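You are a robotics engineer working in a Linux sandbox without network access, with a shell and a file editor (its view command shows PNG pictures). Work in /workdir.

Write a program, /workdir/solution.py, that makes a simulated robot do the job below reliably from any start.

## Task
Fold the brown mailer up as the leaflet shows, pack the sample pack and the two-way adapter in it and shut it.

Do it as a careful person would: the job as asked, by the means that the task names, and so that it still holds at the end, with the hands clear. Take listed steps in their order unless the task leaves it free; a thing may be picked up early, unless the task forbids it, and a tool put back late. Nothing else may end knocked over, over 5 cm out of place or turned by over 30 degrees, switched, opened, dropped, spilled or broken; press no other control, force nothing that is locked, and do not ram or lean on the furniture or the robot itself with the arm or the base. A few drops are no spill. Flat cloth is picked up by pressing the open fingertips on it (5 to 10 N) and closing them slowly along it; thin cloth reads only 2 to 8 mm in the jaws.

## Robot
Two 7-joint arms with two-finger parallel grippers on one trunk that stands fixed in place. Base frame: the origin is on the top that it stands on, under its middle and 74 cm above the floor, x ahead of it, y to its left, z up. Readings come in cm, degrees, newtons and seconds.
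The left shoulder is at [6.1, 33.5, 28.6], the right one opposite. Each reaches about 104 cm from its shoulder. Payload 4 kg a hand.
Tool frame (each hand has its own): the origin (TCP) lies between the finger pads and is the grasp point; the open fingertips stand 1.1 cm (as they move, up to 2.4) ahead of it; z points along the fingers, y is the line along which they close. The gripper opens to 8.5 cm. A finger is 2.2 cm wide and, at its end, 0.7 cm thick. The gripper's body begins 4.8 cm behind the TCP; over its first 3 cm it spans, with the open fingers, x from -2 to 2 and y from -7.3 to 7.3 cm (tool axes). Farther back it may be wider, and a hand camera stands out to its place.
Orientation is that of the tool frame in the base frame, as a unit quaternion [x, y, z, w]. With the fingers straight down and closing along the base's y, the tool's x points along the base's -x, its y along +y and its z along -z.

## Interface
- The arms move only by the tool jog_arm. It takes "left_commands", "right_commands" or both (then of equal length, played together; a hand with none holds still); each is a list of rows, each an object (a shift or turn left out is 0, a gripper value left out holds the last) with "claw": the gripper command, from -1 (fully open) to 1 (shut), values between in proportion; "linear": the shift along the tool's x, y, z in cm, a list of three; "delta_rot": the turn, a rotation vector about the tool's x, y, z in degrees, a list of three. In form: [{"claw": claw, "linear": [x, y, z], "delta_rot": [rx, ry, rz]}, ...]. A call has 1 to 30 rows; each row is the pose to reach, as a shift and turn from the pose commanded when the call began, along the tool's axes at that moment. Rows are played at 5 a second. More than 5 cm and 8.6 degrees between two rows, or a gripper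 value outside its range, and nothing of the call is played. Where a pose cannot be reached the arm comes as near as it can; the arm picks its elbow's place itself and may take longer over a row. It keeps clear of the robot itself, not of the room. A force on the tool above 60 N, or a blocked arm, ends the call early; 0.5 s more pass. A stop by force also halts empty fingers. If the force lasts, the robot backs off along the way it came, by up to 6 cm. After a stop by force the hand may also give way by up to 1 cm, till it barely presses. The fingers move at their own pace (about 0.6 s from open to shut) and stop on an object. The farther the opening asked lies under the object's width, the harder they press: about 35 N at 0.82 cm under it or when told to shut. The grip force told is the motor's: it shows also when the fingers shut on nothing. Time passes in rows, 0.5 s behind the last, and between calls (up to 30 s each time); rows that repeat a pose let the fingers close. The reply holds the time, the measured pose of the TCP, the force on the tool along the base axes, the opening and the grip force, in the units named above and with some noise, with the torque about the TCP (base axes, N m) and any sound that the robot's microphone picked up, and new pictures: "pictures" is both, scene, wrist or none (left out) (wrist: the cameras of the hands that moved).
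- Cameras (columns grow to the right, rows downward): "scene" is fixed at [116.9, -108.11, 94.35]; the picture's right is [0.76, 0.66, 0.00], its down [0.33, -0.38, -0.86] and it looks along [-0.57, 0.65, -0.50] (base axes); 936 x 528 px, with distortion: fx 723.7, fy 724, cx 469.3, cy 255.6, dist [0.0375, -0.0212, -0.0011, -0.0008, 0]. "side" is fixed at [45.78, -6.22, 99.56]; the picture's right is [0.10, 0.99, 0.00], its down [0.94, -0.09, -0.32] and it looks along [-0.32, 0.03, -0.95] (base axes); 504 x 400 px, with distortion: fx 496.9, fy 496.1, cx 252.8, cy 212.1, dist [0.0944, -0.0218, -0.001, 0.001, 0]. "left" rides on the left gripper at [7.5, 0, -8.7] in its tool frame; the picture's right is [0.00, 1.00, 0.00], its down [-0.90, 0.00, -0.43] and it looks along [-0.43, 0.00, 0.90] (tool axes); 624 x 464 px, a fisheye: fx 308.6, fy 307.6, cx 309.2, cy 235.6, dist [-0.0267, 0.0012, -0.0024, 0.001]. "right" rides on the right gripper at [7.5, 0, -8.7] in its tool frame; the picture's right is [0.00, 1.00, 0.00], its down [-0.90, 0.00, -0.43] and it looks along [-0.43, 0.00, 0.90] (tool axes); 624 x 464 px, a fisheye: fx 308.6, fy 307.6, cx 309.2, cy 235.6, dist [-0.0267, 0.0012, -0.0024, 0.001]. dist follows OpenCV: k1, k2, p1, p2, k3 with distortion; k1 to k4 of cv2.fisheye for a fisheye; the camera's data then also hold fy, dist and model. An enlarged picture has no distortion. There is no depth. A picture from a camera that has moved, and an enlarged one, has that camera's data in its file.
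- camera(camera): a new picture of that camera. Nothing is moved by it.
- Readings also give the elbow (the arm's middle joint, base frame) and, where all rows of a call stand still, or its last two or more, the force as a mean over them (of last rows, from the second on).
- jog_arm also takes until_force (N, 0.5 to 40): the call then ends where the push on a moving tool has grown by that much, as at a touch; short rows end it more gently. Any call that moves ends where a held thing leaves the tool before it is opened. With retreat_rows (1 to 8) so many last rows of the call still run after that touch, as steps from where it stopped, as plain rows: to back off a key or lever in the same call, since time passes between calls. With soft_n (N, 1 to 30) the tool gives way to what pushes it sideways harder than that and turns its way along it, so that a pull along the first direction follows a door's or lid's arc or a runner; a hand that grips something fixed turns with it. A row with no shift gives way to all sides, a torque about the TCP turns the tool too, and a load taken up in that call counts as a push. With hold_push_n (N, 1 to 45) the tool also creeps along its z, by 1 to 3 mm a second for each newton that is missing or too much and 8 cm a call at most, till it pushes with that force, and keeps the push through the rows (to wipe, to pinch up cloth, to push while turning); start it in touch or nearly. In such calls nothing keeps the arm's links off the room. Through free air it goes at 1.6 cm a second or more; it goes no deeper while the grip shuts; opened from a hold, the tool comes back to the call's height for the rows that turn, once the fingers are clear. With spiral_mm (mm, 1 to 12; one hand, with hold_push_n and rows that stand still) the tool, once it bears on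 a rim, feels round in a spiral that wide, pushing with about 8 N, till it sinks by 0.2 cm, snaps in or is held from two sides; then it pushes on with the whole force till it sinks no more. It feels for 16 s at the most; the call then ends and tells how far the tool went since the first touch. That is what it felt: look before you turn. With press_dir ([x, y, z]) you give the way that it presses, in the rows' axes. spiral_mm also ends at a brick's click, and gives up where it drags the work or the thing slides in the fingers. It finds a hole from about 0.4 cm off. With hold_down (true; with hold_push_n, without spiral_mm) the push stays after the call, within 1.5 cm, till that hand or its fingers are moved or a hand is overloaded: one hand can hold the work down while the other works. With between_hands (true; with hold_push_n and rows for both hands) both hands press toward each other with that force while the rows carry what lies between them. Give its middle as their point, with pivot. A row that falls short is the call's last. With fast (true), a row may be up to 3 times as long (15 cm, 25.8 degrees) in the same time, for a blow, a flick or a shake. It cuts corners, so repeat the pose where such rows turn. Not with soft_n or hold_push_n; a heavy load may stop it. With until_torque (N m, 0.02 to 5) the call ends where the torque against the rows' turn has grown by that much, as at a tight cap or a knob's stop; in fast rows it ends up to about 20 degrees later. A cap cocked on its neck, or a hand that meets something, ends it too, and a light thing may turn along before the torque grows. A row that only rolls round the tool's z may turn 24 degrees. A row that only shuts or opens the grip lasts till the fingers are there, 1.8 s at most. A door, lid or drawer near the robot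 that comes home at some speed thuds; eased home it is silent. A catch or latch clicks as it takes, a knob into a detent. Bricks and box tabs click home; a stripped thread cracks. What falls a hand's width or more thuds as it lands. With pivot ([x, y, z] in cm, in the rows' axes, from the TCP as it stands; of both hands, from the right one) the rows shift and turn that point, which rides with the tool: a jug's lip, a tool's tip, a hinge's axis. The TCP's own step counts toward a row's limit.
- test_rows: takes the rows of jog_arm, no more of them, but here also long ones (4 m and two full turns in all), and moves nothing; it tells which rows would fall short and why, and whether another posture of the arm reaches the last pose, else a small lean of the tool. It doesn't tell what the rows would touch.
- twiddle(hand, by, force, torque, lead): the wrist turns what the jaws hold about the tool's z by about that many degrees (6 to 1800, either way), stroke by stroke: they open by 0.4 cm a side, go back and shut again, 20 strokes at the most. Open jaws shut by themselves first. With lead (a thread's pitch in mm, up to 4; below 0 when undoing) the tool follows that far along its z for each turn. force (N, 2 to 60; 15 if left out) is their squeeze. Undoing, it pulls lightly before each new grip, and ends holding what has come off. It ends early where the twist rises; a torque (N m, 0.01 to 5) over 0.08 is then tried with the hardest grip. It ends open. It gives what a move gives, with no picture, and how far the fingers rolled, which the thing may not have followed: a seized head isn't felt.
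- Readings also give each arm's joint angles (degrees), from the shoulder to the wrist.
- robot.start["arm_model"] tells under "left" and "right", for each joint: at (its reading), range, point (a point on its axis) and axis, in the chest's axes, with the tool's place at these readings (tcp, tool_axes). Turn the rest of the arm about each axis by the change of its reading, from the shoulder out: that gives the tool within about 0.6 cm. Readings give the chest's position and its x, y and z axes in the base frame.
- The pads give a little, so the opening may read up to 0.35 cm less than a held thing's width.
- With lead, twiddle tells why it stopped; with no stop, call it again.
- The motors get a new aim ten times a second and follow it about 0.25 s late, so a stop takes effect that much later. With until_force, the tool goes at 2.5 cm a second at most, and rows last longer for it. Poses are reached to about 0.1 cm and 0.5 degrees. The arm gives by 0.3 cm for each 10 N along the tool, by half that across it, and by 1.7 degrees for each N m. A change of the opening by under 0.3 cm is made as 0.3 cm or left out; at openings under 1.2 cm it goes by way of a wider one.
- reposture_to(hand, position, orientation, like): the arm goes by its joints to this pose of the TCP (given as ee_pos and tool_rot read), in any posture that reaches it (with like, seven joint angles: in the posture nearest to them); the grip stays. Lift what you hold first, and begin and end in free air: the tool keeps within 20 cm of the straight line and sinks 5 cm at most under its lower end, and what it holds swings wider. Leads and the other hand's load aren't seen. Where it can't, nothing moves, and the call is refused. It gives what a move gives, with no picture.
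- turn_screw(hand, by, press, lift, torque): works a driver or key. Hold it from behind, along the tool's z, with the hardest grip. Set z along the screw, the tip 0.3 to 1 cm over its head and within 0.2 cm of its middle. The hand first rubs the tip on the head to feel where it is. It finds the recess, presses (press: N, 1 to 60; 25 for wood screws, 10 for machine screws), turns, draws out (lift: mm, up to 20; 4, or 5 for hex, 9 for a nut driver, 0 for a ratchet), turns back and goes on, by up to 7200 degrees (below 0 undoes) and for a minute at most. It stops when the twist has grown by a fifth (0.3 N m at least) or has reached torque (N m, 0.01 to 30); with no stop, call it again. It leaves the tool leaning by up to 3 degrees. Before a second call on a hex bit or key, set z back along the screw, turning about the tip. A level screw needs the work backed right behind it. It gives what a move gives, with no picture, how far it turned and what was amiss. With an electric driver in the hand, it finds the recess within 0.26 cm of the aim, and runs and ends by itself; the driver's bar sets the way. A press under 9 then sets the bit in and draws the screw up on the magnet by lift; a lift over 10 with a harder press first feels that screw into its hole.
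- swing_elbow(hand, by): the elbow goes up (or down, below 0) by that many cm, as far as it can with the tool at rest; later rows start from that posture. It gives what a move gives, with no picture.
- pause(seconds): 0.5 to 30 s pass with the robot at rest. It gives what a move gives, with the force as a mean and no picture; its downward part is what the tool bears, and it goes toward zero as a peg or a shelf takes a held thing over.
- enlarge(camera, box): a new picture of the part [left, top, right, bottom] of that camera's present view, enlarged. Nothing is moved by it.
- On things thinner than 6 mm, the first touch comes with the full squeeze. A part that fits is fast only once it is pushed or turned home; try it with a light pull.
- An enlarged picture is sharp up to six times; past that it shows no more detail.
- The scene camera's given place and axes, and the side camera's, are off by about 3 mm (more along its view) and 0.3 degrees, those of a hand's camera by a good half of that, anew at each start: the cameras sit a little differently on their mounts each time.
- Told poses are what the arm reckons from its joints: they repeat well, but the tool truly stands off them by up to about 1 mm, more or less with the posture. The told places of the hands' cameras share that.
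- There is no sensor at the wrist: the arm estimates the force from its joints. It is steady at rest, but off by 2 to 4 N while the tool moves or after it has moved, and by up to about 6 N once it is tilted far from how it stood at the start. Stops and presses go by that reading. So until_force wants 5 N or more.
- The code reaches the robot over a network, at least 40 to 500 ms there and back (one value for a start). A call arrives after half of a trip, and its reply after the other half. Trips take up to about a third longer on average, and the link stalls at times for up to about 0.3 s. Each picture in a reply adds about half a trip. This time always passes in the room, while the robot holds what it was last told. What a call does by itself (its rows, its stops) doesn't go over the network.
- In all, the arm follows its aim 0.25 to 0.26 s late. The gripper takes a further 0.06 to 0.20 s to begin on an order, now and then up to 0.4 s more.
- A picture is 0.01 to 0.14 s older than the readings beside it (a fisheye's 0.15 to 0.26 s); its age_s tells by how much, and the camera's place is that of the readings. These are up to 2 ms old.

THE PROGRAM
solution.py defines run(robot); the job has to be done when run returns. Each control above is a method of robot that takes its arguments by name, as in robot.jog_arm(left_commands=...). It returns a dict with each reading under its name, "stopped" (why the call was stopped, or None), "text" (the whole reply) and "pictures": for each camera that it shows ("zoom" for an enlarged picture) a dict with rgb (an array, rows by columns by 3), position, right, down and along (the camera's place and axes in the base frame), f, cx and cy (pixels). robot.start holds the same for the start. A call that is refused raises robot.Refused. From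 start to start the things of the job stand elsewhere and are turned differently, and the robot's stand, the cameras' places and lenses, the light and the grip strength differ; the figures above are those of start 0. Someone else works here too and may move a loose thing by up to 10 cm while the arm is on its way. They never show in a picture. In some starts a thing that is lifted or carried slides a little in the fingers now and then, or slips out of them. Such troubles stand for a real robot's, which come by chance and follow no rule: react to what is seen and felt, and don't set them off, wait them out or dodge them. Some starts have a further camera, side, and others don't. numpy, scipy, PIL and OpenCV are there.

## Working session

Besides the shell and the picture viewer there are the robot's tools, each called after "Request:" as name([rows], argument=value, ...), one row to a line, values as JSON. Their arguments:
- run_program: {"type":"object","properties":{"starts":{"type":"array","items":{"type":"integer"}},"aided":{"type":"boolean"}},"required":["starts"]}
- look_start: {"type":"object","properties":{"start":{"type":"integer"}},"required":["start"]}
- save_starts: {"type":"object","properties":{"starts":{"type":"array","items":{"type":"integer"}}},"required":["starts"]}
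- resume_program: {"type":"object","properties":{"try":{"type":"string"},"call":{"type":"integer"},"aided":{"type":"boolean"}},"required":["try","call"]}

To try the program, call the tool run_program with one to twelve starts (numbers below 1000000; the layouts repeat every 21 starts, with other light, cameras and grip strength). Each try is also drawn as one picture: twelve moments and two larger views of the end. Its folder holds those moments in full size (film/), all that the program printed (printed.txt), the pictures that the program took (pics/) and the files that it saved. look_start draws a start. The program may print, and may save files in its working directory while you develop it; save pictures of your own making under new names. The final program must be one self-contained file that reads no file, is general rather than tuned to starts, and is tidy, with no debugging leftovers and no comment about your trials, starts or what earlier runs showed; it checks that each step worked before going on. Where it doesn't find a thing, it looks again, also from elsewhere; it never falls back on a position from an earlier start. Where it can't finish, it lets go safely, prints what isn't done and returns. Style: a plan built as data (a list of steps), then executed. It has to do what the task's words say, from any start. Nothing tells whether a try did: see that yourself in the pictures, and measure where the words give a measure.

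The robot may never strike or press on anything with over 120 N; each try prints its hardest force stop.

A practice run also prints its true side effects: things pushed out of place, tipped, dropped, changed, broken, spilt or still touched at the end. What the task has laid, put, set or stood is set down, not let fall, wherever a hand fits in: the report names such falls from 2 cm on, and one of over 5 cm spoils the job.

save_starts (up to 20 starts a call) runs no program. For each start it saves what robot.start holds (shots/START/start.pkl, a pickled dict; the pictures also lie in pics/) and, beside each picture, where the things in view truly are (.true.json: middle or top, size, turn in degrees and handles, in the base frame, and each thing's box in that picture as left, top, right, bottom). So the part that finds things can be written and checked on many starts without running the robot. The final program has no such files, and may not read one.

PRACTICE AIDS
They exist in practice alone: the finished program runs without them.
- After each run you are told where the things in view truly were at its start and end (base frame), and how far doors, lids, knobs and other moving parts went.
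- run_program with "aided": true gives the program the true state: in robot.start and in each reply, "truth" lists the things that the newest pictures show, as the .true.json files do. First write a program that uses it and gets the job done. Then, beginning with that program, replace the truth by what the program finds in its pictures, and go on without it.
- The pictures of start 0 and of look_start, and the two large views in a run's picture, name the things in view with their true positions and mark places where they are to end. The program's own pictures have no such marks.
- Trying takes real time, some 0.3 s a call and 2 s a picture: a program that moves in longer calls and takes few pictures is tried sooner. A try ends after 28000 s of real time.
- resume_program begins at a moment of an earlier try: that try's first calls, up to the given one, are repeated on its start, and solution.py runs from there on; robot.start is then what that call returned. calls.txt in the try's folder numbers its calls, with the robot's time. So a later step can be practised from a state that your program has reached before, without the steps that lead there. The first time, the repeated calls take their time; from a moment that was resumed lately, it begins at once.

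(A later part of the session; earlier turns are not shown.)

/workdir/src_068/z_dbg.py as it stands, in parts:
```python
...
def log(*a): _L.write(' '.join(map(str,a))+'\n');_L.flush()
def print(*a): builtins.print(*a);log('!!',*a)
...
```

```bash
cd /workdir && cat src/f_pack.py src/g_shut.py
```

```text
# ---------------------------------------------------------------- finding a way round the mailer

CARRY_HEIGHT = 9
POSTS = np.concatenate([chain([(0, 0, 2), (0, 0, 10)], 4.5), chain([(0, 0, 10), (0, 0, 60)], 2.2)]
                       + [chain([shoulder(hand) * [1, 1, 0], shoulder(hand)], 4) for hand in HANDS])


def standing_card(job, box=None):
    """Points on what stands up of the mailer, and on a slope like the leaflet's if that is ahead."""
    points = (box or job.box).points("face")
    slope = [((job.backdrop or 200) + .5 * z, y, z) for y, z in grid(np.arange(-60, 61, 2), np.arange(0, 28, 2))]
    return cKDTree(np.r_[points[points[:, 2] > 1], slope])


def leeway(card, hand, p):
    """What a pose has to spare.

    In turn: to the card, the robot's posts, the table and the room behind the robot; in reach; at the last two joints.
    """
    tool, joints = frame_of(p), [shoulder(hand), elbow(hand, p), wrist(p)]
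    balls = hand_balls(tool, p[6])
    load = chain([p[:3] + tool[:3, 0] * [k, k, 0] + [0, 0, 1.3] for k in (-3, 3)], 1.7)
    whole = np.r_[balls, load, chain(joints, 4.5)]
    bend = np.degrees(np.arccos(np.clip(unit(joints[2] - joints[1]) @ tool[:3, 2], -1, 1)))
    span = np.linalg.norm(joints[2] - joints[0])
    return np.array([(card.query(whole[:, :3])[0] - whole[:, 3]).min(),
                     (cdist(balls[:, :3], POSTS[:, :3]) - balls[:, 3:] - POSTS[:, 3]).min(),
                     moved(tool, (7.5, 0, -10.5))[2] - 4, (balls @ [1, 0, .35, -1]).min() + 11,
                     min(span - 25.29, 72 - span), 118 - bend, 162 - abs(winding(hand, p))])


def route(job, hand, start, goal, tolerance=.1):
    """The shortest way for a hand, straight or by one turning point or over the lid, if there is any."""
    card = standing_card(job)

    def level(p, z):
        return raised(p, max(z - p[2], 0))

    def length(a, b):
        return np.linalg.norm((b - a)[:3]) + .15 * abs(b - a)[3:6].sum()

    def is_free(a, b):
        poses = np.linspace(a, b, 2 + int(length(a, b) / 2.5))
        return all((leeway(card, hand, eased(hand, p)) > needed).all() for p in poses)

    first, last = level(start, CARRY_HEIGHT), level(goal, CARRY_HEIGHT)
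    spare = [leeway(card, hand, eased(hand, p)) for p in (start, goal, first, last)]
    needed = np.min([*spare[:2], *np.maximum(spare[2:], 0), [1.4, 2.5, 0, 0, 0, 0, 0]], 0) - tolerance
    ways = [[], [level(start, 28), level(goal, 28)]]
    ways += [[np.r_[x, y, CARRY_HEIGHT + 1, like[3:]]] for like in (start, goal)
             for x, y in grid([16, 23, 30, 37, 43], np.arange(-48, 49, 8))]
    ways = [[first, *way, last] for way in ways]
    for way in sorted(ways, key=lambda way: sum(map(length, way, way[1:])) + 20 * (way[-2][0] > job.edge - 3)):
        if all(map(is_free, way, way[1:])):
            return way + [goal]
    return None


def follow(job, hand, goal, **options):
    path = route(job, hand, job.arms.aim[hand], goal) or route(job, hand, job.arms.aim[hand], goal, .8)
    require(path, "there is no way round the mailer")
    job.arms.travel({hand: path}, **options)


def retire(job, hands=HANDS):
    """Takes the hands back to their lookouts, the lower one first."""
    for hand in sorted(hands, key=lambda h: job.arms.aim[h][2]):
        path = not job.holds[hand] and route(job, hand, job.arms.aim[hand], hover(job, hand))
        if path:
            job.arms.travel({hand: path})
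        else:
            clear(job, hand)


def untangle(job):
    """Takes each free arm that has wound itself up out into free air, and back with its elbow up."""
    arms = job.arms
    for hand in HANDS:
        if not job.holds[hand] and arms.is_tangled(hand):
            before = arms.aim[hand]
            arms.lift_elbow(hand)
            arms.travel({hand: [raised(before, max(20 - before[2], 0)), pose(38, 36 * hand, 22, opening=8.5)]})
            arms.reposture(hand)
            arms.travel({hand: hover(job, hand)})


# ---------------------------------------------------------------- packing

Grasp = namedtuple("Grasp", "hand facing lean")
PACKING_LEANS = (12, 20, 6, 28, 0, 34, 40)
ALL_LEANS = (12, 0, 20, -12, 28, -20, 34, -30, 40, -40, -50)


def width_of(item):
    return np.ptp(item.parts["body"].corners[:, 1])


def on_item(item, grasp, height=0.):
    """The open hand across an item, leaning along its length."""
    facing = grasp.facing + wrap(2 * (item["yaw"] - grasp.facing)) / 2
    p = by_corner(pose(*item.centre, item["z"] + .35, facing, grasp.lean * heading(facing), width_of(item) + 2.4))
    return raised(p, height)


def in_box(job, item):
    """The item's outline in the mailer's frame."""
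    return moved(np.linalg.inv(job.box.frames()[None]), item.points("rim"))


def is_packed(job, item):
    x, y, _ = in_box(job, item).T
    return abs(x).max() < 8.7 and abs(y).max() < 6.2


def is_beside(job, hand, item):
    return (item["y"] - job.box["y"]) * hand > 0


def possible_grasps(job, item, leans, box=None):
    """The grasps that suit the arms: first with the nearer arm, last leaning toward the room behind the robot."""
    card, options = standing_card(job, box), []
    for hand, flip, (rank, lean) in product(HANDS, (0, 180), enumerate(leans)):
        grasp = Grasp(hand, item["yaw"] + flip, lean)
        twist = winding(hand, on_item(item, grasp))
        grasp = grasp._replace(facing=grasp.facing + wrap(twist) - twist)
        poses = [on_item(item, grasp, height) for height in (0, 4, CARRY_HEIGHT)]
        spare = np.min([leeway(card, hand, p) for p in poses], 0)
        if spare.min() > 0:
            rank += abs(grasp.facing) / 100 + 4 * max(1.5 - spare[0], 0)
            order = wrist(poses[0])[0] < -3, not is_beside(job, hand, item), rank
            options.append((order, grasp))
    return [grasp for _, grasp in sorted(options)]


def is_handy(job, item):
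    """Whether the nearer arm can take the item for packing once the box stands with its lid up."""
    walls = set(job.box.parts) - {"floor", *job.box.branch("lid")}
    box = job.box.varied(dict.fromkeys(walls, 90)).at(*packing_place(job))
    return item["x"] > 12 and any(g.hand * item["y"] > 0 for g in possible_grasps(job, item, PACKING_LEANS, box))


def choose_grasp(job, item, leans, destinations):
    """A grasp on the item and one of its `destinations` that an arm can reach, if there are any."""
    arms, card = job.arms, standing_card(job)
    for grasp in possible_grasps(job, item, leans):
        hand, above = grasp.hand, on_item(item, grasp, CARRY_HEIGHT)
        aside = hover(job, -hand) if is_beside(job, hand, item) else pose(42, -45 * hand, 42, -40 * hand, (-20, 0), 8)
        if np.linalg.norm((arms.aim[-hand] - aside)[:3]) > 3:
            arms.travel({-hand: aside})
        there = route(job, hand, arms.aim[hand], above)
        if there and arms.reaches(hand, there + [on_item(item, grasp)]):
            for goal in [p for p in destinations(grasp) if leeway(card, hand, p).min() > 0][:3]:
                on = route(job, hand, opened(above, goal[6]), goal)
                if on and arms.reaches(hand, there + on):
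                    return grasp, goal
    retire(job)
    return None


def look_for(job, name):
    """Looks for an item where it last lay, then all over the table, then from other places."""
    def search_views():
        views = job.eyes.views()
        return name in job.found and job.sight(name, views, job.items[name].centre) or job.sight(name, views)

    item = search_views()
    if not item:
        for x, y, facing in ((32, 32, 0), (job.box["x"] + 3, 13, 20), (21, 50, 90), (20, 13, -60), (36, 44, 90)):
            job.arms.travel({h: [raised(job.arms.aim[h], max(28 - job.arms.aim[h][2], 0)),
                                 pose(x, y * h, 28, facing * h, opening=8)] for h in HANDS})
            item = search_views()
            if item:
                break
        retire(job)
    return item


def over_box(box, hand):
    return at(box, hand, 0, -1.5, 14, 0, 0, -3, 8)


def look_inside(job, hand, name):
    """Looks for an item in the open box, in a picture brightened as far as the shade on its floor asks."""
    follow(job, hand, over_box(job.box, hand))
    view = job.eyes.views([HAND_NAME[hand]])[0]
    floor = job.box.points("face", ["floor"])
    floor = floor[view.past(job.box).sees(floor + [0, 0, .2])]
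    view.rgb *= np.clip(CARD_BROWN / (np.median(view.colours(floor).mean(1)) + 1), 1, 3)
    item = job.sight(name, [view], job.box.centre, least=.4)
    retire(job)
    return item


def look_closely(job, hand, name):
    """Checks with the hand's camera that the item lies where it was seen."""
    place = job.items[name].centre
    item = job.sight(name, job.eyes.views((HAND_NAME[hand], "scene")), place, least=.4)
    require(item and np.linalg.norm(item.centre - place) < 1.5, f"the {name} has moved")
    return item


def pick(job, name, grasp):
    """Picks an item up. Returns its frame in the tool's."""
    arms, hand = job.arms, grasp.hand
    follow(job, hand, on_item(job.items[name], grasp, CARRY_HEIGHT))
    arms.travel({hand: on_item(look_closely(job, hand, name), grasp, 4)})
    item = look_closely(job, hand, name)
    require(arms.move({hand: on_item(item, grasp)}, step=.5, until_force=10), f"a finger has landed on the {name}")
    job.holds[hand] = name
    arms.move({hand: opened(arms.aim[hand], width_of(item) - .9)}, step=.5, dwell=2)
    check_pinch(job, hand, width_of(item) - .2)
    in_hand = np.linalg.inv(tool_frame(arms.reading, hand)) @ item.frames()[None]
    arms.move({hand: raised(arms.aim[hand], 2)}, step=1, holding=True)
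    return in_hand


def held(job, name, hand, in_hand):
    """Looks how the item sits in the hand now. Returns its outline in the tool's frame."""
    check_pinch(job, hand, width_of(job.items[name]) - .2)
    views = [view.past(job.box) for view in job.eyes.views()]
    tool = tool_frame(job.arms.reading, hand)
    frame = tool @ in_hand
    yaw, pitch, _ = Rotation.from_matrix(frame[:3, :3]).as_euler("ZYX", degrees=True)
    guess = job.items[name].varied({**dict(zip("xyz", frame[:3, 3])), "yaw": yaw, "pitch": pitch})
    doubts = {"x": .7, "y": .7, "z": .5, "yaw": 2, "pitch": 10}
    seen = [fit(shape.at(*(guess.centre + slide * heading(yaw)), yaw), views, doubts, reaches=(1, .7, .4, .3))
            for slide in (0, -1.5, 1.5) for shape in looks_of(guess)]
    item = guess.varied(max([guess] + seen, key=lambda one: support(one, views)).state)
    return moved(np.linalg.inv(tool), item.points("rim"))


def set_down(job, hand, p, outline, ground, tolerance):
    """Sets the held outline down at the pose's place, on ground that may be `tolerance` higher than told."""
    arms, name = job.arms, job.holds[hand]
    points = moved(frame_of(p), outline)
    job.items[name] = job.items[name].at(*p[:2], p[3])
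    p = shifted(p, np.r_[p[:2] - points[:, :2].mean(0), ground + .05 - points[:, 2].min()])
    arms.move({hand: raised(p, max(arms.aim[hand][2] - p[2], 2))}, step=1, holding=True)
    if arms.move({hand: raised(p, 2.5)}, step=.5, holding=True, until_force=10):
        arms.move({hand: p}, step=.4, holding=True, until_force=10)
    require(arms.measured(hand)[2] - p[2] < tolerance, "something is in the way")
    arms.move({hand: opened(arms.aim[hand], width_of(job.items[name]) + .7)}, dwell=2)
    job.holds[hand] = None
    arms.travel({hand: [withdrawn(arms.aim[hand], 3), raised(withdrawn(arms.aim[hand], 3), 7)]}, step=2)


def put_down(job, hand):
    """Lowers what the hand may still hold until it rests on something, and lets go."""
    arms, width = job.arms, width_of(job.items[job.holds[hand]])
    if abs(arms.width(hand) - width) < .6:
        arms.travel({hand: raised(arms.aim[hand], .6 - arms.aim[hand][2])}, step=.5, until_force=8)
    let_go(job, hand, width + 1, 0)
    arms.travel({hand: raised(arms.aim[hand], 7)}, step=2)


def free_spots(job, name, room_at):
    """Bare places on the table that are handy for packing and where `room_at` tells enough room, the best first."""
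    others = [job.items[other].centre for other in job.found - {name}] + [shoulder(hand)[:2] for hand in HANDS]
    handy, views = np.array([min(job.edge - 7, 29), 34]), job.overview + job.views
    spots, found = grid(np.arange(job.edge - 6, 15, -2), np.r_[-48:-21:2, 22:49:2]), []
    cost = np.linalg.norm(abs(spots) - handy, axis=1) + .2 * np.linalg.norm(spots - job.items[name].centre, axis=1)
    for spot in spots[np.argsort(cost)]:
        if cdist([spot], others).min() > 13 and room_at(spot) > 6 and all(np.linalg.norm(spot - s) > 5 for s in found):
            patch = lifted(spot + grid(np.arange(-4, 5), np.arange(-5, 6)), 0)
            table, other = evidence(views, is_table, patch)
            if (other > 2 * (table + evidence(views, is_card, patch)[0])).mean() < .12:
                found.append(spot)
    return found[:4]


def carry_aside(job, name, room_at):
    """Takes an item to a free spot. Returns whether there was a way to."""
    item, spots, card = job.items[name], free_spots(job, name, room_at), standing_card(job)

    def is_roomy(hand, p):
        return cramp(hand, p) < -1.5 and leeway(card, hand, p)[0] > 1

    def destinations(grasp):
        poses = [pose(*spot, CARRY_HEIGHT, facing, grasp.lean * heading(facing), width_of(item) - .9)
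                 for spot in spots for facing in (0, grasp.facing)]
        poses = [p for p in poses if all(is_roomy(grasp.hand, raised(p, -z)) for z in (0, 4, 8))]
        return sorted(poses, key=lambda p: not is_handy(job, item.at(*p[[0, 1, 3]])))

    choice = spots and choose_grasp(job, item, ALL_LEANS, destinations)
    if choice:
        grasp, goal = choice
        in_hand = pick(job, name, grasp)
        follow(job, grasp.hand, goal, step=3, holding=True)
        set_down(job, grasp.hand, goal, held(job, name, grasp.hand, in_hand), 0, .9)
        retire(job)
    return bool(choice)


def push_out(job, name, room_at):
    """Pushes an item that no arm can grasp away from the robot. Returns whether there was a way to."""
    arms, item, card = job.arms, job.items[name], standing_card(job)
    hand = LEFT if is_beside(job, LEFT, item) else RIGHT
    base = shoulder(hand)[None, :2]
    goals = [goal for goal in grid([17, 21, 25], hand * np.arange(17, 48, 2))
             if goal[0] < job.edge - 6 and cdist([goal], base) > 16 and np.linalg.norm(goal - item.centre) > 5]
    for goal in sorted(goals, key=lambda goal: np.linalg.norm(goal - item.centre)):
        line, way = np.linspace(item.centre, goal, 8), unit(goal - item.centre)
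        if min(map(room_at, line[4:])) < 4.5 or cdist(line[1:], base).min() < 8.5:
            continue
        rear = ((item.points("rim")[:, :2] - item.centre) @ way).min()
        line = np.linspace(item.centre + (rear - 3.5) * way, goal + (rear - 1) * way, 8)
        for facing in bearing(line[3] - base[0]) + np.array([0, -30, 30, -60, 60]):
            path = [by_corner(eased(hand, pose(*xy, .4, facing, opening=1.5))) for xy in line]
            above = eased(hand, raised(path[0], 4))
            there = min(leeway(card, hand, p).min() for p in path) > 0 and route(job, hand, arms.aim[hand], above)
            if there and arms.reaches(hand, there + path):
                arms.travel({hand: there})
                require(arms.move({hand: path[0]}, step=.5, until_force=10), f"a finger has landed on the {name}")
                arms.move({hand: path}, step=.6, until_force=15)
                job.items[name] = item.at(*goal, item["yaw"])
                arms.travel({hand: [shifted(arms.aim[hand], np.r_[-way, z]) for z in (0, 5)]})
                retire(job, [hand])
                return True
    return False


def move_aside(job, name, room_at):
    """Moves an item to where `room_at` tells enough room, by way of a place where it can be grasped if need be."""
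    card = job.box.points("face")[:, :2]

    def room(spot):
        return min(room_at(spot[None]), cdist([spot], card).min())

    if not carry_aside(job, name, room):
        require(push_out(job, name, room), f"the {name} is out of reach")
        require(look_for(job, name), f"the {name} is not in sight")
        carry_aside(job, name, room)


def make_room(job, name, at_work_place):
    """Lays an item aside if it is in the way of the folding or, at the work place, awkward to take for packing."""
    def places(names):
        return [job.box.place] * 2 if at_work_place else work_route(job, names)

    def is_amiss():
        job.look()
        item = look_for(job, name)
        return item and (at_work_place and not is_handy(job, item)
                         or room_for_work(job, item.points("rim"), places(job.found)) < .8)

    if is_amiss():
        way = places(job.found - {name})
        move_aside(job, name, lambda spot: room_for_work(job, spot, way))
        require(not is_amiss(), f"the {name} is still in the way")


def pack(job, name):
    """Lays an item in its half of the box, tipping the hand so that the knuckles clear the side wall."""
    require(check_open_box(job) > 62, "the lid has been knocked forward")
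    item = look_for(job, name) or look_inside(job, LEFT, name) or look_inside(job, RIGHT, name)
    require(item, f"the {name} is not in sight")
    if is_packed(job, item):
        return
    inside = [job.items[other] for other in job.found - {name} if is_packed(job, job.items[other])]
    side = -np.sign(in_box(job, inside[0])[:, 0].mean()) if inside else np.sign(in_box(job, item)[:, 0].mean())

    def over_half(grasp, tilt=0.):
        return at(job.box, side, 5.5 - width_of(item) / 2, .3, CARRY_HEIGHT + 1, 0, -tilt,
                  -np.clip(grasp.lean, 12, 28), width_of(item) - .9)

    choice = choose_grasp(job, item, PACKING_LEANS, lambda grasp: [over_half(grasp)])
    if not choice:
        move_aside(job, name, lambda spot: abs(spot[0, 1] - job.box["y"]) - 17)
        raise Failed(f"the {name} could not be packed from where it lay")
    grasp, goal = choice
    in_hand = pick(job, name, grasp)
    follow(job, grasp.hand, goal, step=3, holding=True)
    job.look()
    outline = held(job, name, grasp.hand, in_hand)
    set_down(job, grasp.hand, over_half(grasp, 9), outline, FLOOR_TOP, .9 + ITEM_TOP * len(inside))
    job.arms.travel({grasp.hand: over_box(job.box, grasp.hand)})
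    item = look_inside(job, grasp.hand, name)
    require(item and is_packed(job, item), f"the {name} is not in the box")

# ---------------------------------------------------------------- shutting the lid
# The lid's `gape` is 0 when it is shut and 90 when it stands upright.

def gape_of(job, *choices):
    back = job.folds["back"]
    job.angle("lid", [180 - back - gape for gape in choices])
    return 180 - job.box["back"] - job.box["lid"]


def on_wing(box, hand, angle, gape, opening=0., away=0.):
    p = at(box, hand, 8.25 + 2.8 * cos(angle), 6.2 - 2.8 * sin(angle), 13.85,
           90 - angle, 4 * cos(angle), -4 * sin(angle), opening)
    return withdrawn(swung(p, at(box, LEFT, 0, 6.2, 6.45)[:3], (90 - gape) * np.r_[heading(box["yaw"]), 0]), away)


def on_lid(box, hand, gape, above=0.):
    return by_corner(at(box, hand, 3, 6.75 - 5.5 * cos(gape) + .15 * sin(gape),
                        6.45 + 5.5 * sin(gape) + .15 * cos(gape) + above, 90))


def heel(box, hand, ahead, height):
    """A hand leaning forward, by its fingertips' rear edge, from the box's middle and the walls' top."""
    return at(box, hand, 0, -ahead - 1.1 * cos(12), 6.45 + height - 1.1 * sin(12), 0, 0, -12)


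def on_tuck(box, hand, gape, slope, along=3.3, above=0.):
    """On the tuck flap, which rises by `slope` from the lid's edge."""
    off = .15 + above
    return heel(box, hand, -5.85 + 11.43 * cos(gape) + along * cos(slope) - off * sin(slope),
                11.43 * sin(gape) + along * sin(slope) + off * cos(slope))


def fold_wings(job, hand):
    """Both hands turn the wings in and lower the lid; this hand then presses the lid down to crease it."""
    arms, gape = job.arms, check_open_box(job)
    wings = {h: job.angle(("wing", h), (82, 55, 28, 0)) if ("wing", h) in job.folds else 0 for h in HANDS}
    if gape < 48 and min(wings.values()) > 70:
        return
    box, high, low = job.box, 93 if min(wings.values()) < 70 else gape, 43 if job.backdrop else 38

    def drop_wing(h):
        arms.move({h: on_wing(box, h, 90, low)}, step=.5)
        arms.move({h: opened(arms.aim[h], 2.6)}, step=.5, dwell=2)
        job.holds[h] = None
        aside = np.r_[6 * h * heading(box["yaw"]), 3]
        away = withdrawn(arms.aim[h], 4.5)
        arms.travel({h: [away, shifted(away, aside), shifted(away, 1.5 * aside) * [1, 1, 1, 1, .6, .6, 1]]}, step=2)

    for h in HANDS:
        arms.lift_elbow(h)
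        job.folds["wing", h] = wings[h]
    arms.travel({h: [shifted(on_wing(box, h, wings[h], gape, 3.5, 7), np.r_[9 * h * heading(box["yaw"]), 0]),
                     on_wing(box, h, wings[h], gape, 3.5, 6)] for h in HANDS})
    arms.move({h: on_wing(box, h, wings[h], gape, 3.5) for h in HANDS})
    job.holds = dict.fromkeys(HANDS, "wing")
    arms.move({h: on_wing(box, h, wings[h], gape) for h in HANDS}, step=.5, dwell=2)
    for h in HANDS:
        check_pinch(job, h, .3)
    arms.move({h: [on_wing(box, h, *k) for k in np.linspace((wings[h], gape), (98, high), 13)[1:]] for h in HANDS})
    arms.move({h: [raised(on_wing(box, h, 98, g), -.1) for g in np.linspace(high - 5, low, 10)] for h in HANDS})
    for h in HANDS:
        check_pinch(job, h, .3)
    job.folds.update({"lid": 90 - low, "back": 90, ("wing", LEFT): 90, ("wing", RIGHT): 90})
    drop_wing(hand)
    arms.travel({hand: [at(box, hand, 18, -5, 24, 45), on_lid(box, hand, low, 10), on_lid(box, hand, low, 1)]})
    box = job.look()
    arms.move({hand: on_lid(box, hand, low)}, step=.5)
    drop_wing(-hand)
    arms.move({hand: [on_lid(box, hand, g) for g in (37, 30, 22, 14, 7, 0, -1)]}, dwell=10)
    require(arms.measured(hand)[2] - arms.aim[hand][2] < .5, "the lid does not go down")
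    arms.move({hand: [on_lid(box, hand, g) for g in (7, 14, 22, 30, 37, 43)] + [on_lid(box, hand, 43, 8)]})
    clear(job, *HANDS)
    require(gape_of(job, 27, 15, 40, 55, 70, 85) < 48, "the lid has sprung open")


def hold_box(job, hand):
    """Presses on the top of a side wall."""
    if job.holds[hand] != "press":
        p = at(job.look(), hand, 9.95, 2.5, 6.8, 90, 10)
        job.arms.travel({hand: [raised(p, 10), p]})
        job.holds[hand] = "press"
        job.arms.press(hand, 30)
        require(job.arms.aim[hand][2] > 6, "the side wall was missed")
    return job.look()


def crease_tuck(job, hand):
    """Breaks the tuck flap's crease over the front wall, then pushes the flap under the lid."""
    arms, box = job.arms, hold_box(job, -hand)
    arms.travel({hand: [raised(on_tuck(box, hand, 40, 40, 4.9, 2), 2) + [0, 12 * hand, 0, 0, 0, 0, 0],
                        on_tuck(box, hand, 40, 40, 4.9, 2)]})
    arms.move({hand: [on_tuck(box, hand, g, g, 4.9, g / 20) for g in (30, 20, 10, 3)]})
    for angles in ((0, 8, 16, 24), (32, 40, 48), (55, 61)):
        arms.move({hand: [heel(box, hand, 6.05 + (4.4 - a / 150) * cos(a), .2 - (4.4 - a / 150) * sin(a))
                          for a in angles]}, step=.6, dwell=1)
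    arms.move({hand: [heel(box, hand, 10, -2.5), heel(box, hand, 13, -.3)]}, step=1, dwell=2)
    arms.move({hand: [heel(box, hand, *k) for k in ((10, -.3), (8.5, 0), (7, .6), (5.5, .8), (3.6, .8))]}, step=.6)
    arms.wait(3)
    arms.move({hand: heel(box, hand, 13, .8)}, step=1)
    arms.travel({hand: heel(box, hand, 14, 14)})
    job.folds.update({"lid": 50, "tuck": 60})
    gape_of(job, 40, 30, 20, 50)
    require(job.angle("tuck", (60, 75, 45, 30, 15, 0)) > 37, "the tuck flap is not creased")


def shut_lid(job, hand):
    """Steers the tuck flap in behind the front wall and presses the lid home."""
    arms, box = job.arms, hold_box(job, -hand)
    arms.travel({hand: [heel(box, hand, 13, 14), on_tuck(box, hand, 50, -8, above=2)]})
    arms.move({hand: [on_tuck(box, hand, g, g - 58) for g in (50, 44, 38, 33)]}, step=1)
    bending = (33, -35), (33, -45), (33, -55), (33, -65), (34, -75), (34, -86)
    lowering = (29, -87), (24, -86), (20, -85)
    for path in (bending, lowering):
        arms.move({hand: [on_tuck(box, hand, *k) for k in path]}, step=.6)
    off = on_tuck(box, hand, 20, -84, above=1.2)
    arms.move({hand: [off, raised(off, 7)]}, step=2)
    arms.travel({hand: [at(box, hand, 0, -3.5, z, 0, 0, -5) for z in (14, 11)]})
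    arms.move({hand: at(box, hand, 0, -3.5, 6.6, 0, 0, -5)}, step=.6, dwell=5)
    arms.rise(hand, 6)
    clear(job, *HANDS)
    job.folds["tuck"] = 90
    arms.travel({h: at(box, h, 15, 7, 18, 85) for h in HANDS})
    gape = gape_of(job, 0, 22, 40)
    clear(job, *HANDS)
    require(gape < 7, "the lid does not stay shut")
    require(job.angle("tuck", (90, 60, 30)) > 75, "the tuck flap is outside")
```

```bash
cd /workdir && cat sm.py && python3 sm.py 069.2007 s 14 17 | cut -c1-260
```

```text
import sys,glob,re
"""sm.py RUN.. : short summary; sm.py RUN s FROM [TO]: log of steps"""
a=sys.argv[1:]
def lines(n): n=n.split('.');f=glob.glob('runs/%03d_start%s'%(int(n[0]),n[1] if n[1:] else '*'))[0];return f,open(f+'/log.txt').read().split('\n')
clean=lambda l:re.sub(r' (fe|be|T|I|W|O)[LR][-+]\d+','',l).replace('<_angle','').replace('angle ','')
if len(a)>1 and a[1]=='s':
    st=-1
    for l in lines(a[0])[1]:
        if l.startswith('== '): st=int(l.split()[1])
        if int(a[2])<=st<=int(a[-1]) and l: print(clean(l)[:200])
else:
  if not a: a=[sorted(glob.glob('runs/*'))[-1][5:8]]
  a=[d[5:8]+'.'+d[14:] for n in a for d in sorted(glob.glob('runs/%03d_*'%int(n)))]
  for n in a:
    f,L=lines(n);out=[];st=0;worst=(0,'');smin=(1,'');A=[];roll=[]
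    for l in L:
        w=l.split()
        if l.startswith('== '): st=w[1]
        elif l.startswith(('!!','*','FAILED','DONE')): out.append(f'  [{st}] '+l[:210])
        elif l.startswith('E '): A.append('E'+w[1])
        elif l.startswith('A '): A.append(f"{w[1]}{float(w[2]):.0f}"+(f"({w[4]})" if w[4]!='None' and abs(float(w[2])-float(w[4]))>2.5 else ''))
        elif l.startswith('L '):
            smin=min(smin,(float(w[4][1:]),w[1]))
            if w[5]=='err': e=[float(x) for x in w[6].split(',')];worst=max(worst,(round((e[0]**2+e[1]**2)**.5,2),w[1]))
        elif l.startswith('I ') and 'None true' in l: A.append('lost:'+w[2]+w[1])
        if 'click' in l: A.append('CLICK'*l.count('click'))
    print(f[5:],'worst err',worst,'min support',smin);print('  '+' '.join(A).replace('CLICK','!'));print('\n'.join(out[:14]+out[14:][-2:]))
== 14 fold the back wall up [[17, 34, -11], [76, 16, 38]] #232 t320
L 42 #235 hold_floor<raise_back s0.86 err -0.07,0.08,0.0 
L 43 #238 s0.85 err -0.07,0.09,0.0 
A bw 0.3 true 0.0
. #241 t331 pinch<take_back_ear beR=90
. #242 t333 swing_back_wall<raise_back RF(-5,1,4)w0.3 bw=49
L 44 #245 s0.95 err -0.09,0.04,0.0
A bw 48.8 true 48.9
. #246 t336 swing_back_wall<raise_back RF(-4,1,5)w0.3 bw=52
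L 45 #249 s0.91 err -0.03,0.13,0.1
A bw 52.0 true 52.0
L 46 #254 s0.90 err -0.01,-0.05,0.3
A bw 51.7 true 51.9
. #257 t351 pinch<take_back_ear beL=90
. #258 t352 let_go<raise_back beR=84
L 47 #263 press_floor<raise_back s0.96 err 0.01,0.04,0.4 
L 48 #268 press_floor<raise_back s0.96 err -0.15,-0.10,0.3 
. #269 t363 swing_back_wall<raise_back bw=87
L 49 #272 s0.95 err -0.18,-0.05,0.5
A bw 87.3 true 87.4
== 15 bring the mailer before the robot [[37, 50, 13], [56, 15, 12]] #274 t369
L 50 #277 centre_box s0.84 err -0.18,0.08,-0.3
. #280 t376 pinch<take_back_ear beR=90
. #281 t380 slide_held<centre_box b@[26.3,-0.1,0.2] 90/0
L 51 #284 centre_box s0.88 err -0.20,-0.02,-0.1
. #285 t383 let_go<centre_box beR=84
. #286 t384 let_go<centre_box RF(-6,-2,1)w2.5 
== 16 roll the first side wall in [[39, 50, 10], [41, 7, 11]] #287 t388
L 52 #293 side_state<roll_side s0.92 err -0.16,0.06,0.0
L 53 #296 s0.93 err -0.16,0.05,0.0
A feR 86.0 true 84.5
. #299 t400 raise_side<roll_side bw=43 feL=83 beL=86 b@[26.2,0.0,1.4] 89/9
. #300 t401 raise_side<roll_side RF(-0,-12,2)w0.0 feL=86 beL=88 OR=2 TR=2 IR=2 b@[26.2,0.9,1.1] 90/9
. #301 t402 raise_side<roll_side LF(-2,9,-1)w0.3 RF(-1,-9,4)w0.0 bw=36 beL=92 OR=0 TR=15 IR=15 b@[26.3,0.6,0.4] 89/2
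. #303 t408 raise_side<roll_side OR=42 TR=74
. #304 t412 bend_over<roll_side fw=87 OR=20 TR=41 IR=4
. #305 t415 bend_over<roll_side b@[26.4,0.4,0.3] 90/1
. #311 t423 squeeze_side<roll_side RF(-6,-1,1)w1.4 
!! Trouble with 'roll the first side wall in': the side flap is not between the fingers.
L 54 #324 side_state<roll_side s0.49 err -0.31,-0.13,1.1 bw+46 lid-3
. #325 t438 swing_back_wall<roll_side LF(-6,3,17)w0.3 bw=38 b@[26.4,0.2,0.2] 91/0
L 55 #328 s0.58 err -0.11,-0.12,-0.4 bw+45 lid-4
A bw 38.9 true 38.1
* #329 t443 swing_back_wall<roll_side fw=91 bw=30 feL=79 beL=84 b@[26.6,-0.8,1.0] 87/4 the left forearm leant on something, up to 41 N hardest press of base, trunk or arm so far: 33 N stopped in row 5
!! Trouble with 'roll the first side wall in': stopped in row 5 (left hand): the arm was blocked (forearm on something outside); the commanded pose is now the measured one.
* #330 t444 retire<back_off  hardest press of base, trunk or arm so far: 33 N
L 56 #336 side_state<roll_side s0.51 err -0.15,-0.30,0.7 fw-3 bw+4
* #337 t448 swing_back_wall<roll_side  the left forearm leant on something, up to 21 N hardest press of base, trunk or arm so far: 33 N stopped in row 2 (left hand): the arm was blocked; the commanded
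!! Trouble with 'roll the first side wall in': stopped in row 2 (left hand): the arm was blocked; the commanded pose is now the measured one.
* #338 t451 retire<back_off  hardest press of base, trunk or arm so far: 33 N
L 57 #344 side_state<roll_side s0.52 err -0.72,0.74,3.4 fw-7 bw+6
* #345 t455 swing_back_wall<roll_side b@[27.5,-1.2,1.5] 87/6 the left forearm leant on something, up to 61 N hardest press of base, trunk or arm so far: 40 N stopped in row 3 (left hand): the arm was 
!! Trouble with 'roll the first side wall in': stopped in row 3 (left hand): the arm was blocked (forearm on something outside); the commanded pose is now the measured one.
* #346 t458 retire<back_off  the left forearm leant on something, up to 6 N hardest press of base, trunk or arm so far: 40 N
* #347 t460 let_go<back_off fw=88 bw=36 b@[27.5,-1.1,0.2] 87/0 the left forearm leant on something, up to 11 N hardest press of base, trunk or arm so far: 40 N
* #348 t461 let_go<back_off OR=13 the left forearm leant on something, up to 22 N hardest press of base, trunk or arm so far: 40 N stopped in row 2 (left hand): the force on the tool passed its limit 
!! The left hand could not back off: stopped in row 2 (left hand): the force on the tool passed its limit at 60 N (the readings are from after the stop); the commanded pose is now the measured one.
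* #349 t462 retire<back_off  the left forearm leant on something, up to 18 N hardest press of base, trunk or arm so far: 40 N
FAILED roll the first side wall in
END 
```

```bash
cd /workdir && python3 - <<'E'
import glob,re
n=0
for d in sorted(glob.glob('runs/06[0-9]_*')):
    try: L=open(d+'/log.txt').read().split('\n')
    except: continue
    rs=[l for l in L if 'raise_side<' in l]
    if not rs: continue
    n+=1
    if n%6==0:
        print(d)
        for l in rs: print('   ',l[:170])
E
grep -h "raise_side<" runs/06[0-9]_*/log.txt | grep -o "[LR]F([^)]*)w0.0" | sort | uniq -c | sort -rn | head -30
```

```text
runs/063_start1036
    . #226 t251 raise_side<roll_side OL=6 b@[35.2,-1.7,1.1] 93/6
    . #228 t253 raise_side<roll_side OL=1 OR=14 TR=7 IR=6 b@[35.3,-1.7,0.3] 93/1
    . #230 t258 raise_side<roll_side feR=89 beR=89 OR=87 TR=4 IR=4
    . #280 t317 raise_side<roll_side b@[35.1,-1.9,1.2] 93/6
    . #282 t320 raise_side<roll_side OL=13 TL=7 IL=6 b@[35.2,-1.8,0.3] 92/1
    . #284 t325 raise_side<roll_side feL=89 beL=89 OL=88 TL=5 IL=4
runs/063_start1087
    . #259 t322 raise_side<roll_side OL=6 b@[35.4,0.1,1.2] 91/6
    . #261 t324 raise_side<roll_side OL=1 OR=12 TR=7 IR=6 b@[35.3,0.0,0.3] 91/1
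    . #263 t330 raise_side<roll_side beR=89 OR=87 TR=5 IR=4
    . #313 t393 raise_side<roll_side b@[35.2,-0.3,1.1] 90/6
    . #315 t396 raise_side<roll_side LF(4,4,-1)w0.0 OL=13 TL=7 IL=7 b@[35.2,-0.1,0.3] 90/1
    . #317 t401 raise_side<roll_side feL=89 beL=89 OL=88 TL=5 IL=4
runs/069_start2034
    . #351 t510 raise_side<roll_side OR=6 b@[25.5,0.1,1.1] 90/6
    . #353 t513 raise_side<roll_side OL=13 TL=7 IL=6 OR=1 b@[25.6,0.1,0.3] 90/1
    . #355 t519 raise_side<roll_side feL=89 beL=89 OL=88 TL=4 IL=4
    . #405 t588 raise_side<roll_side b@[25.2,0.2,1.2] 91/6
    . #407 t591 raise_side<roll_side OR=13 TR=7 IR=6 b@[25.3,0.2,0.3] 91/1
    . #409 t597 raise_side<roll_side feR=89 beR=89 OR=87 TR=4 IR=4
      1 RF(-5,-2,1)w0.0
      1 RF(-1,-9,4)w0.0
      1 RF(-0,-4,-4)w0.0
      1 RF(-0,-12,2)w0.0
      1 LF(4,4,-1)w0.0
      1 LF(1,6,1)w0.0
```

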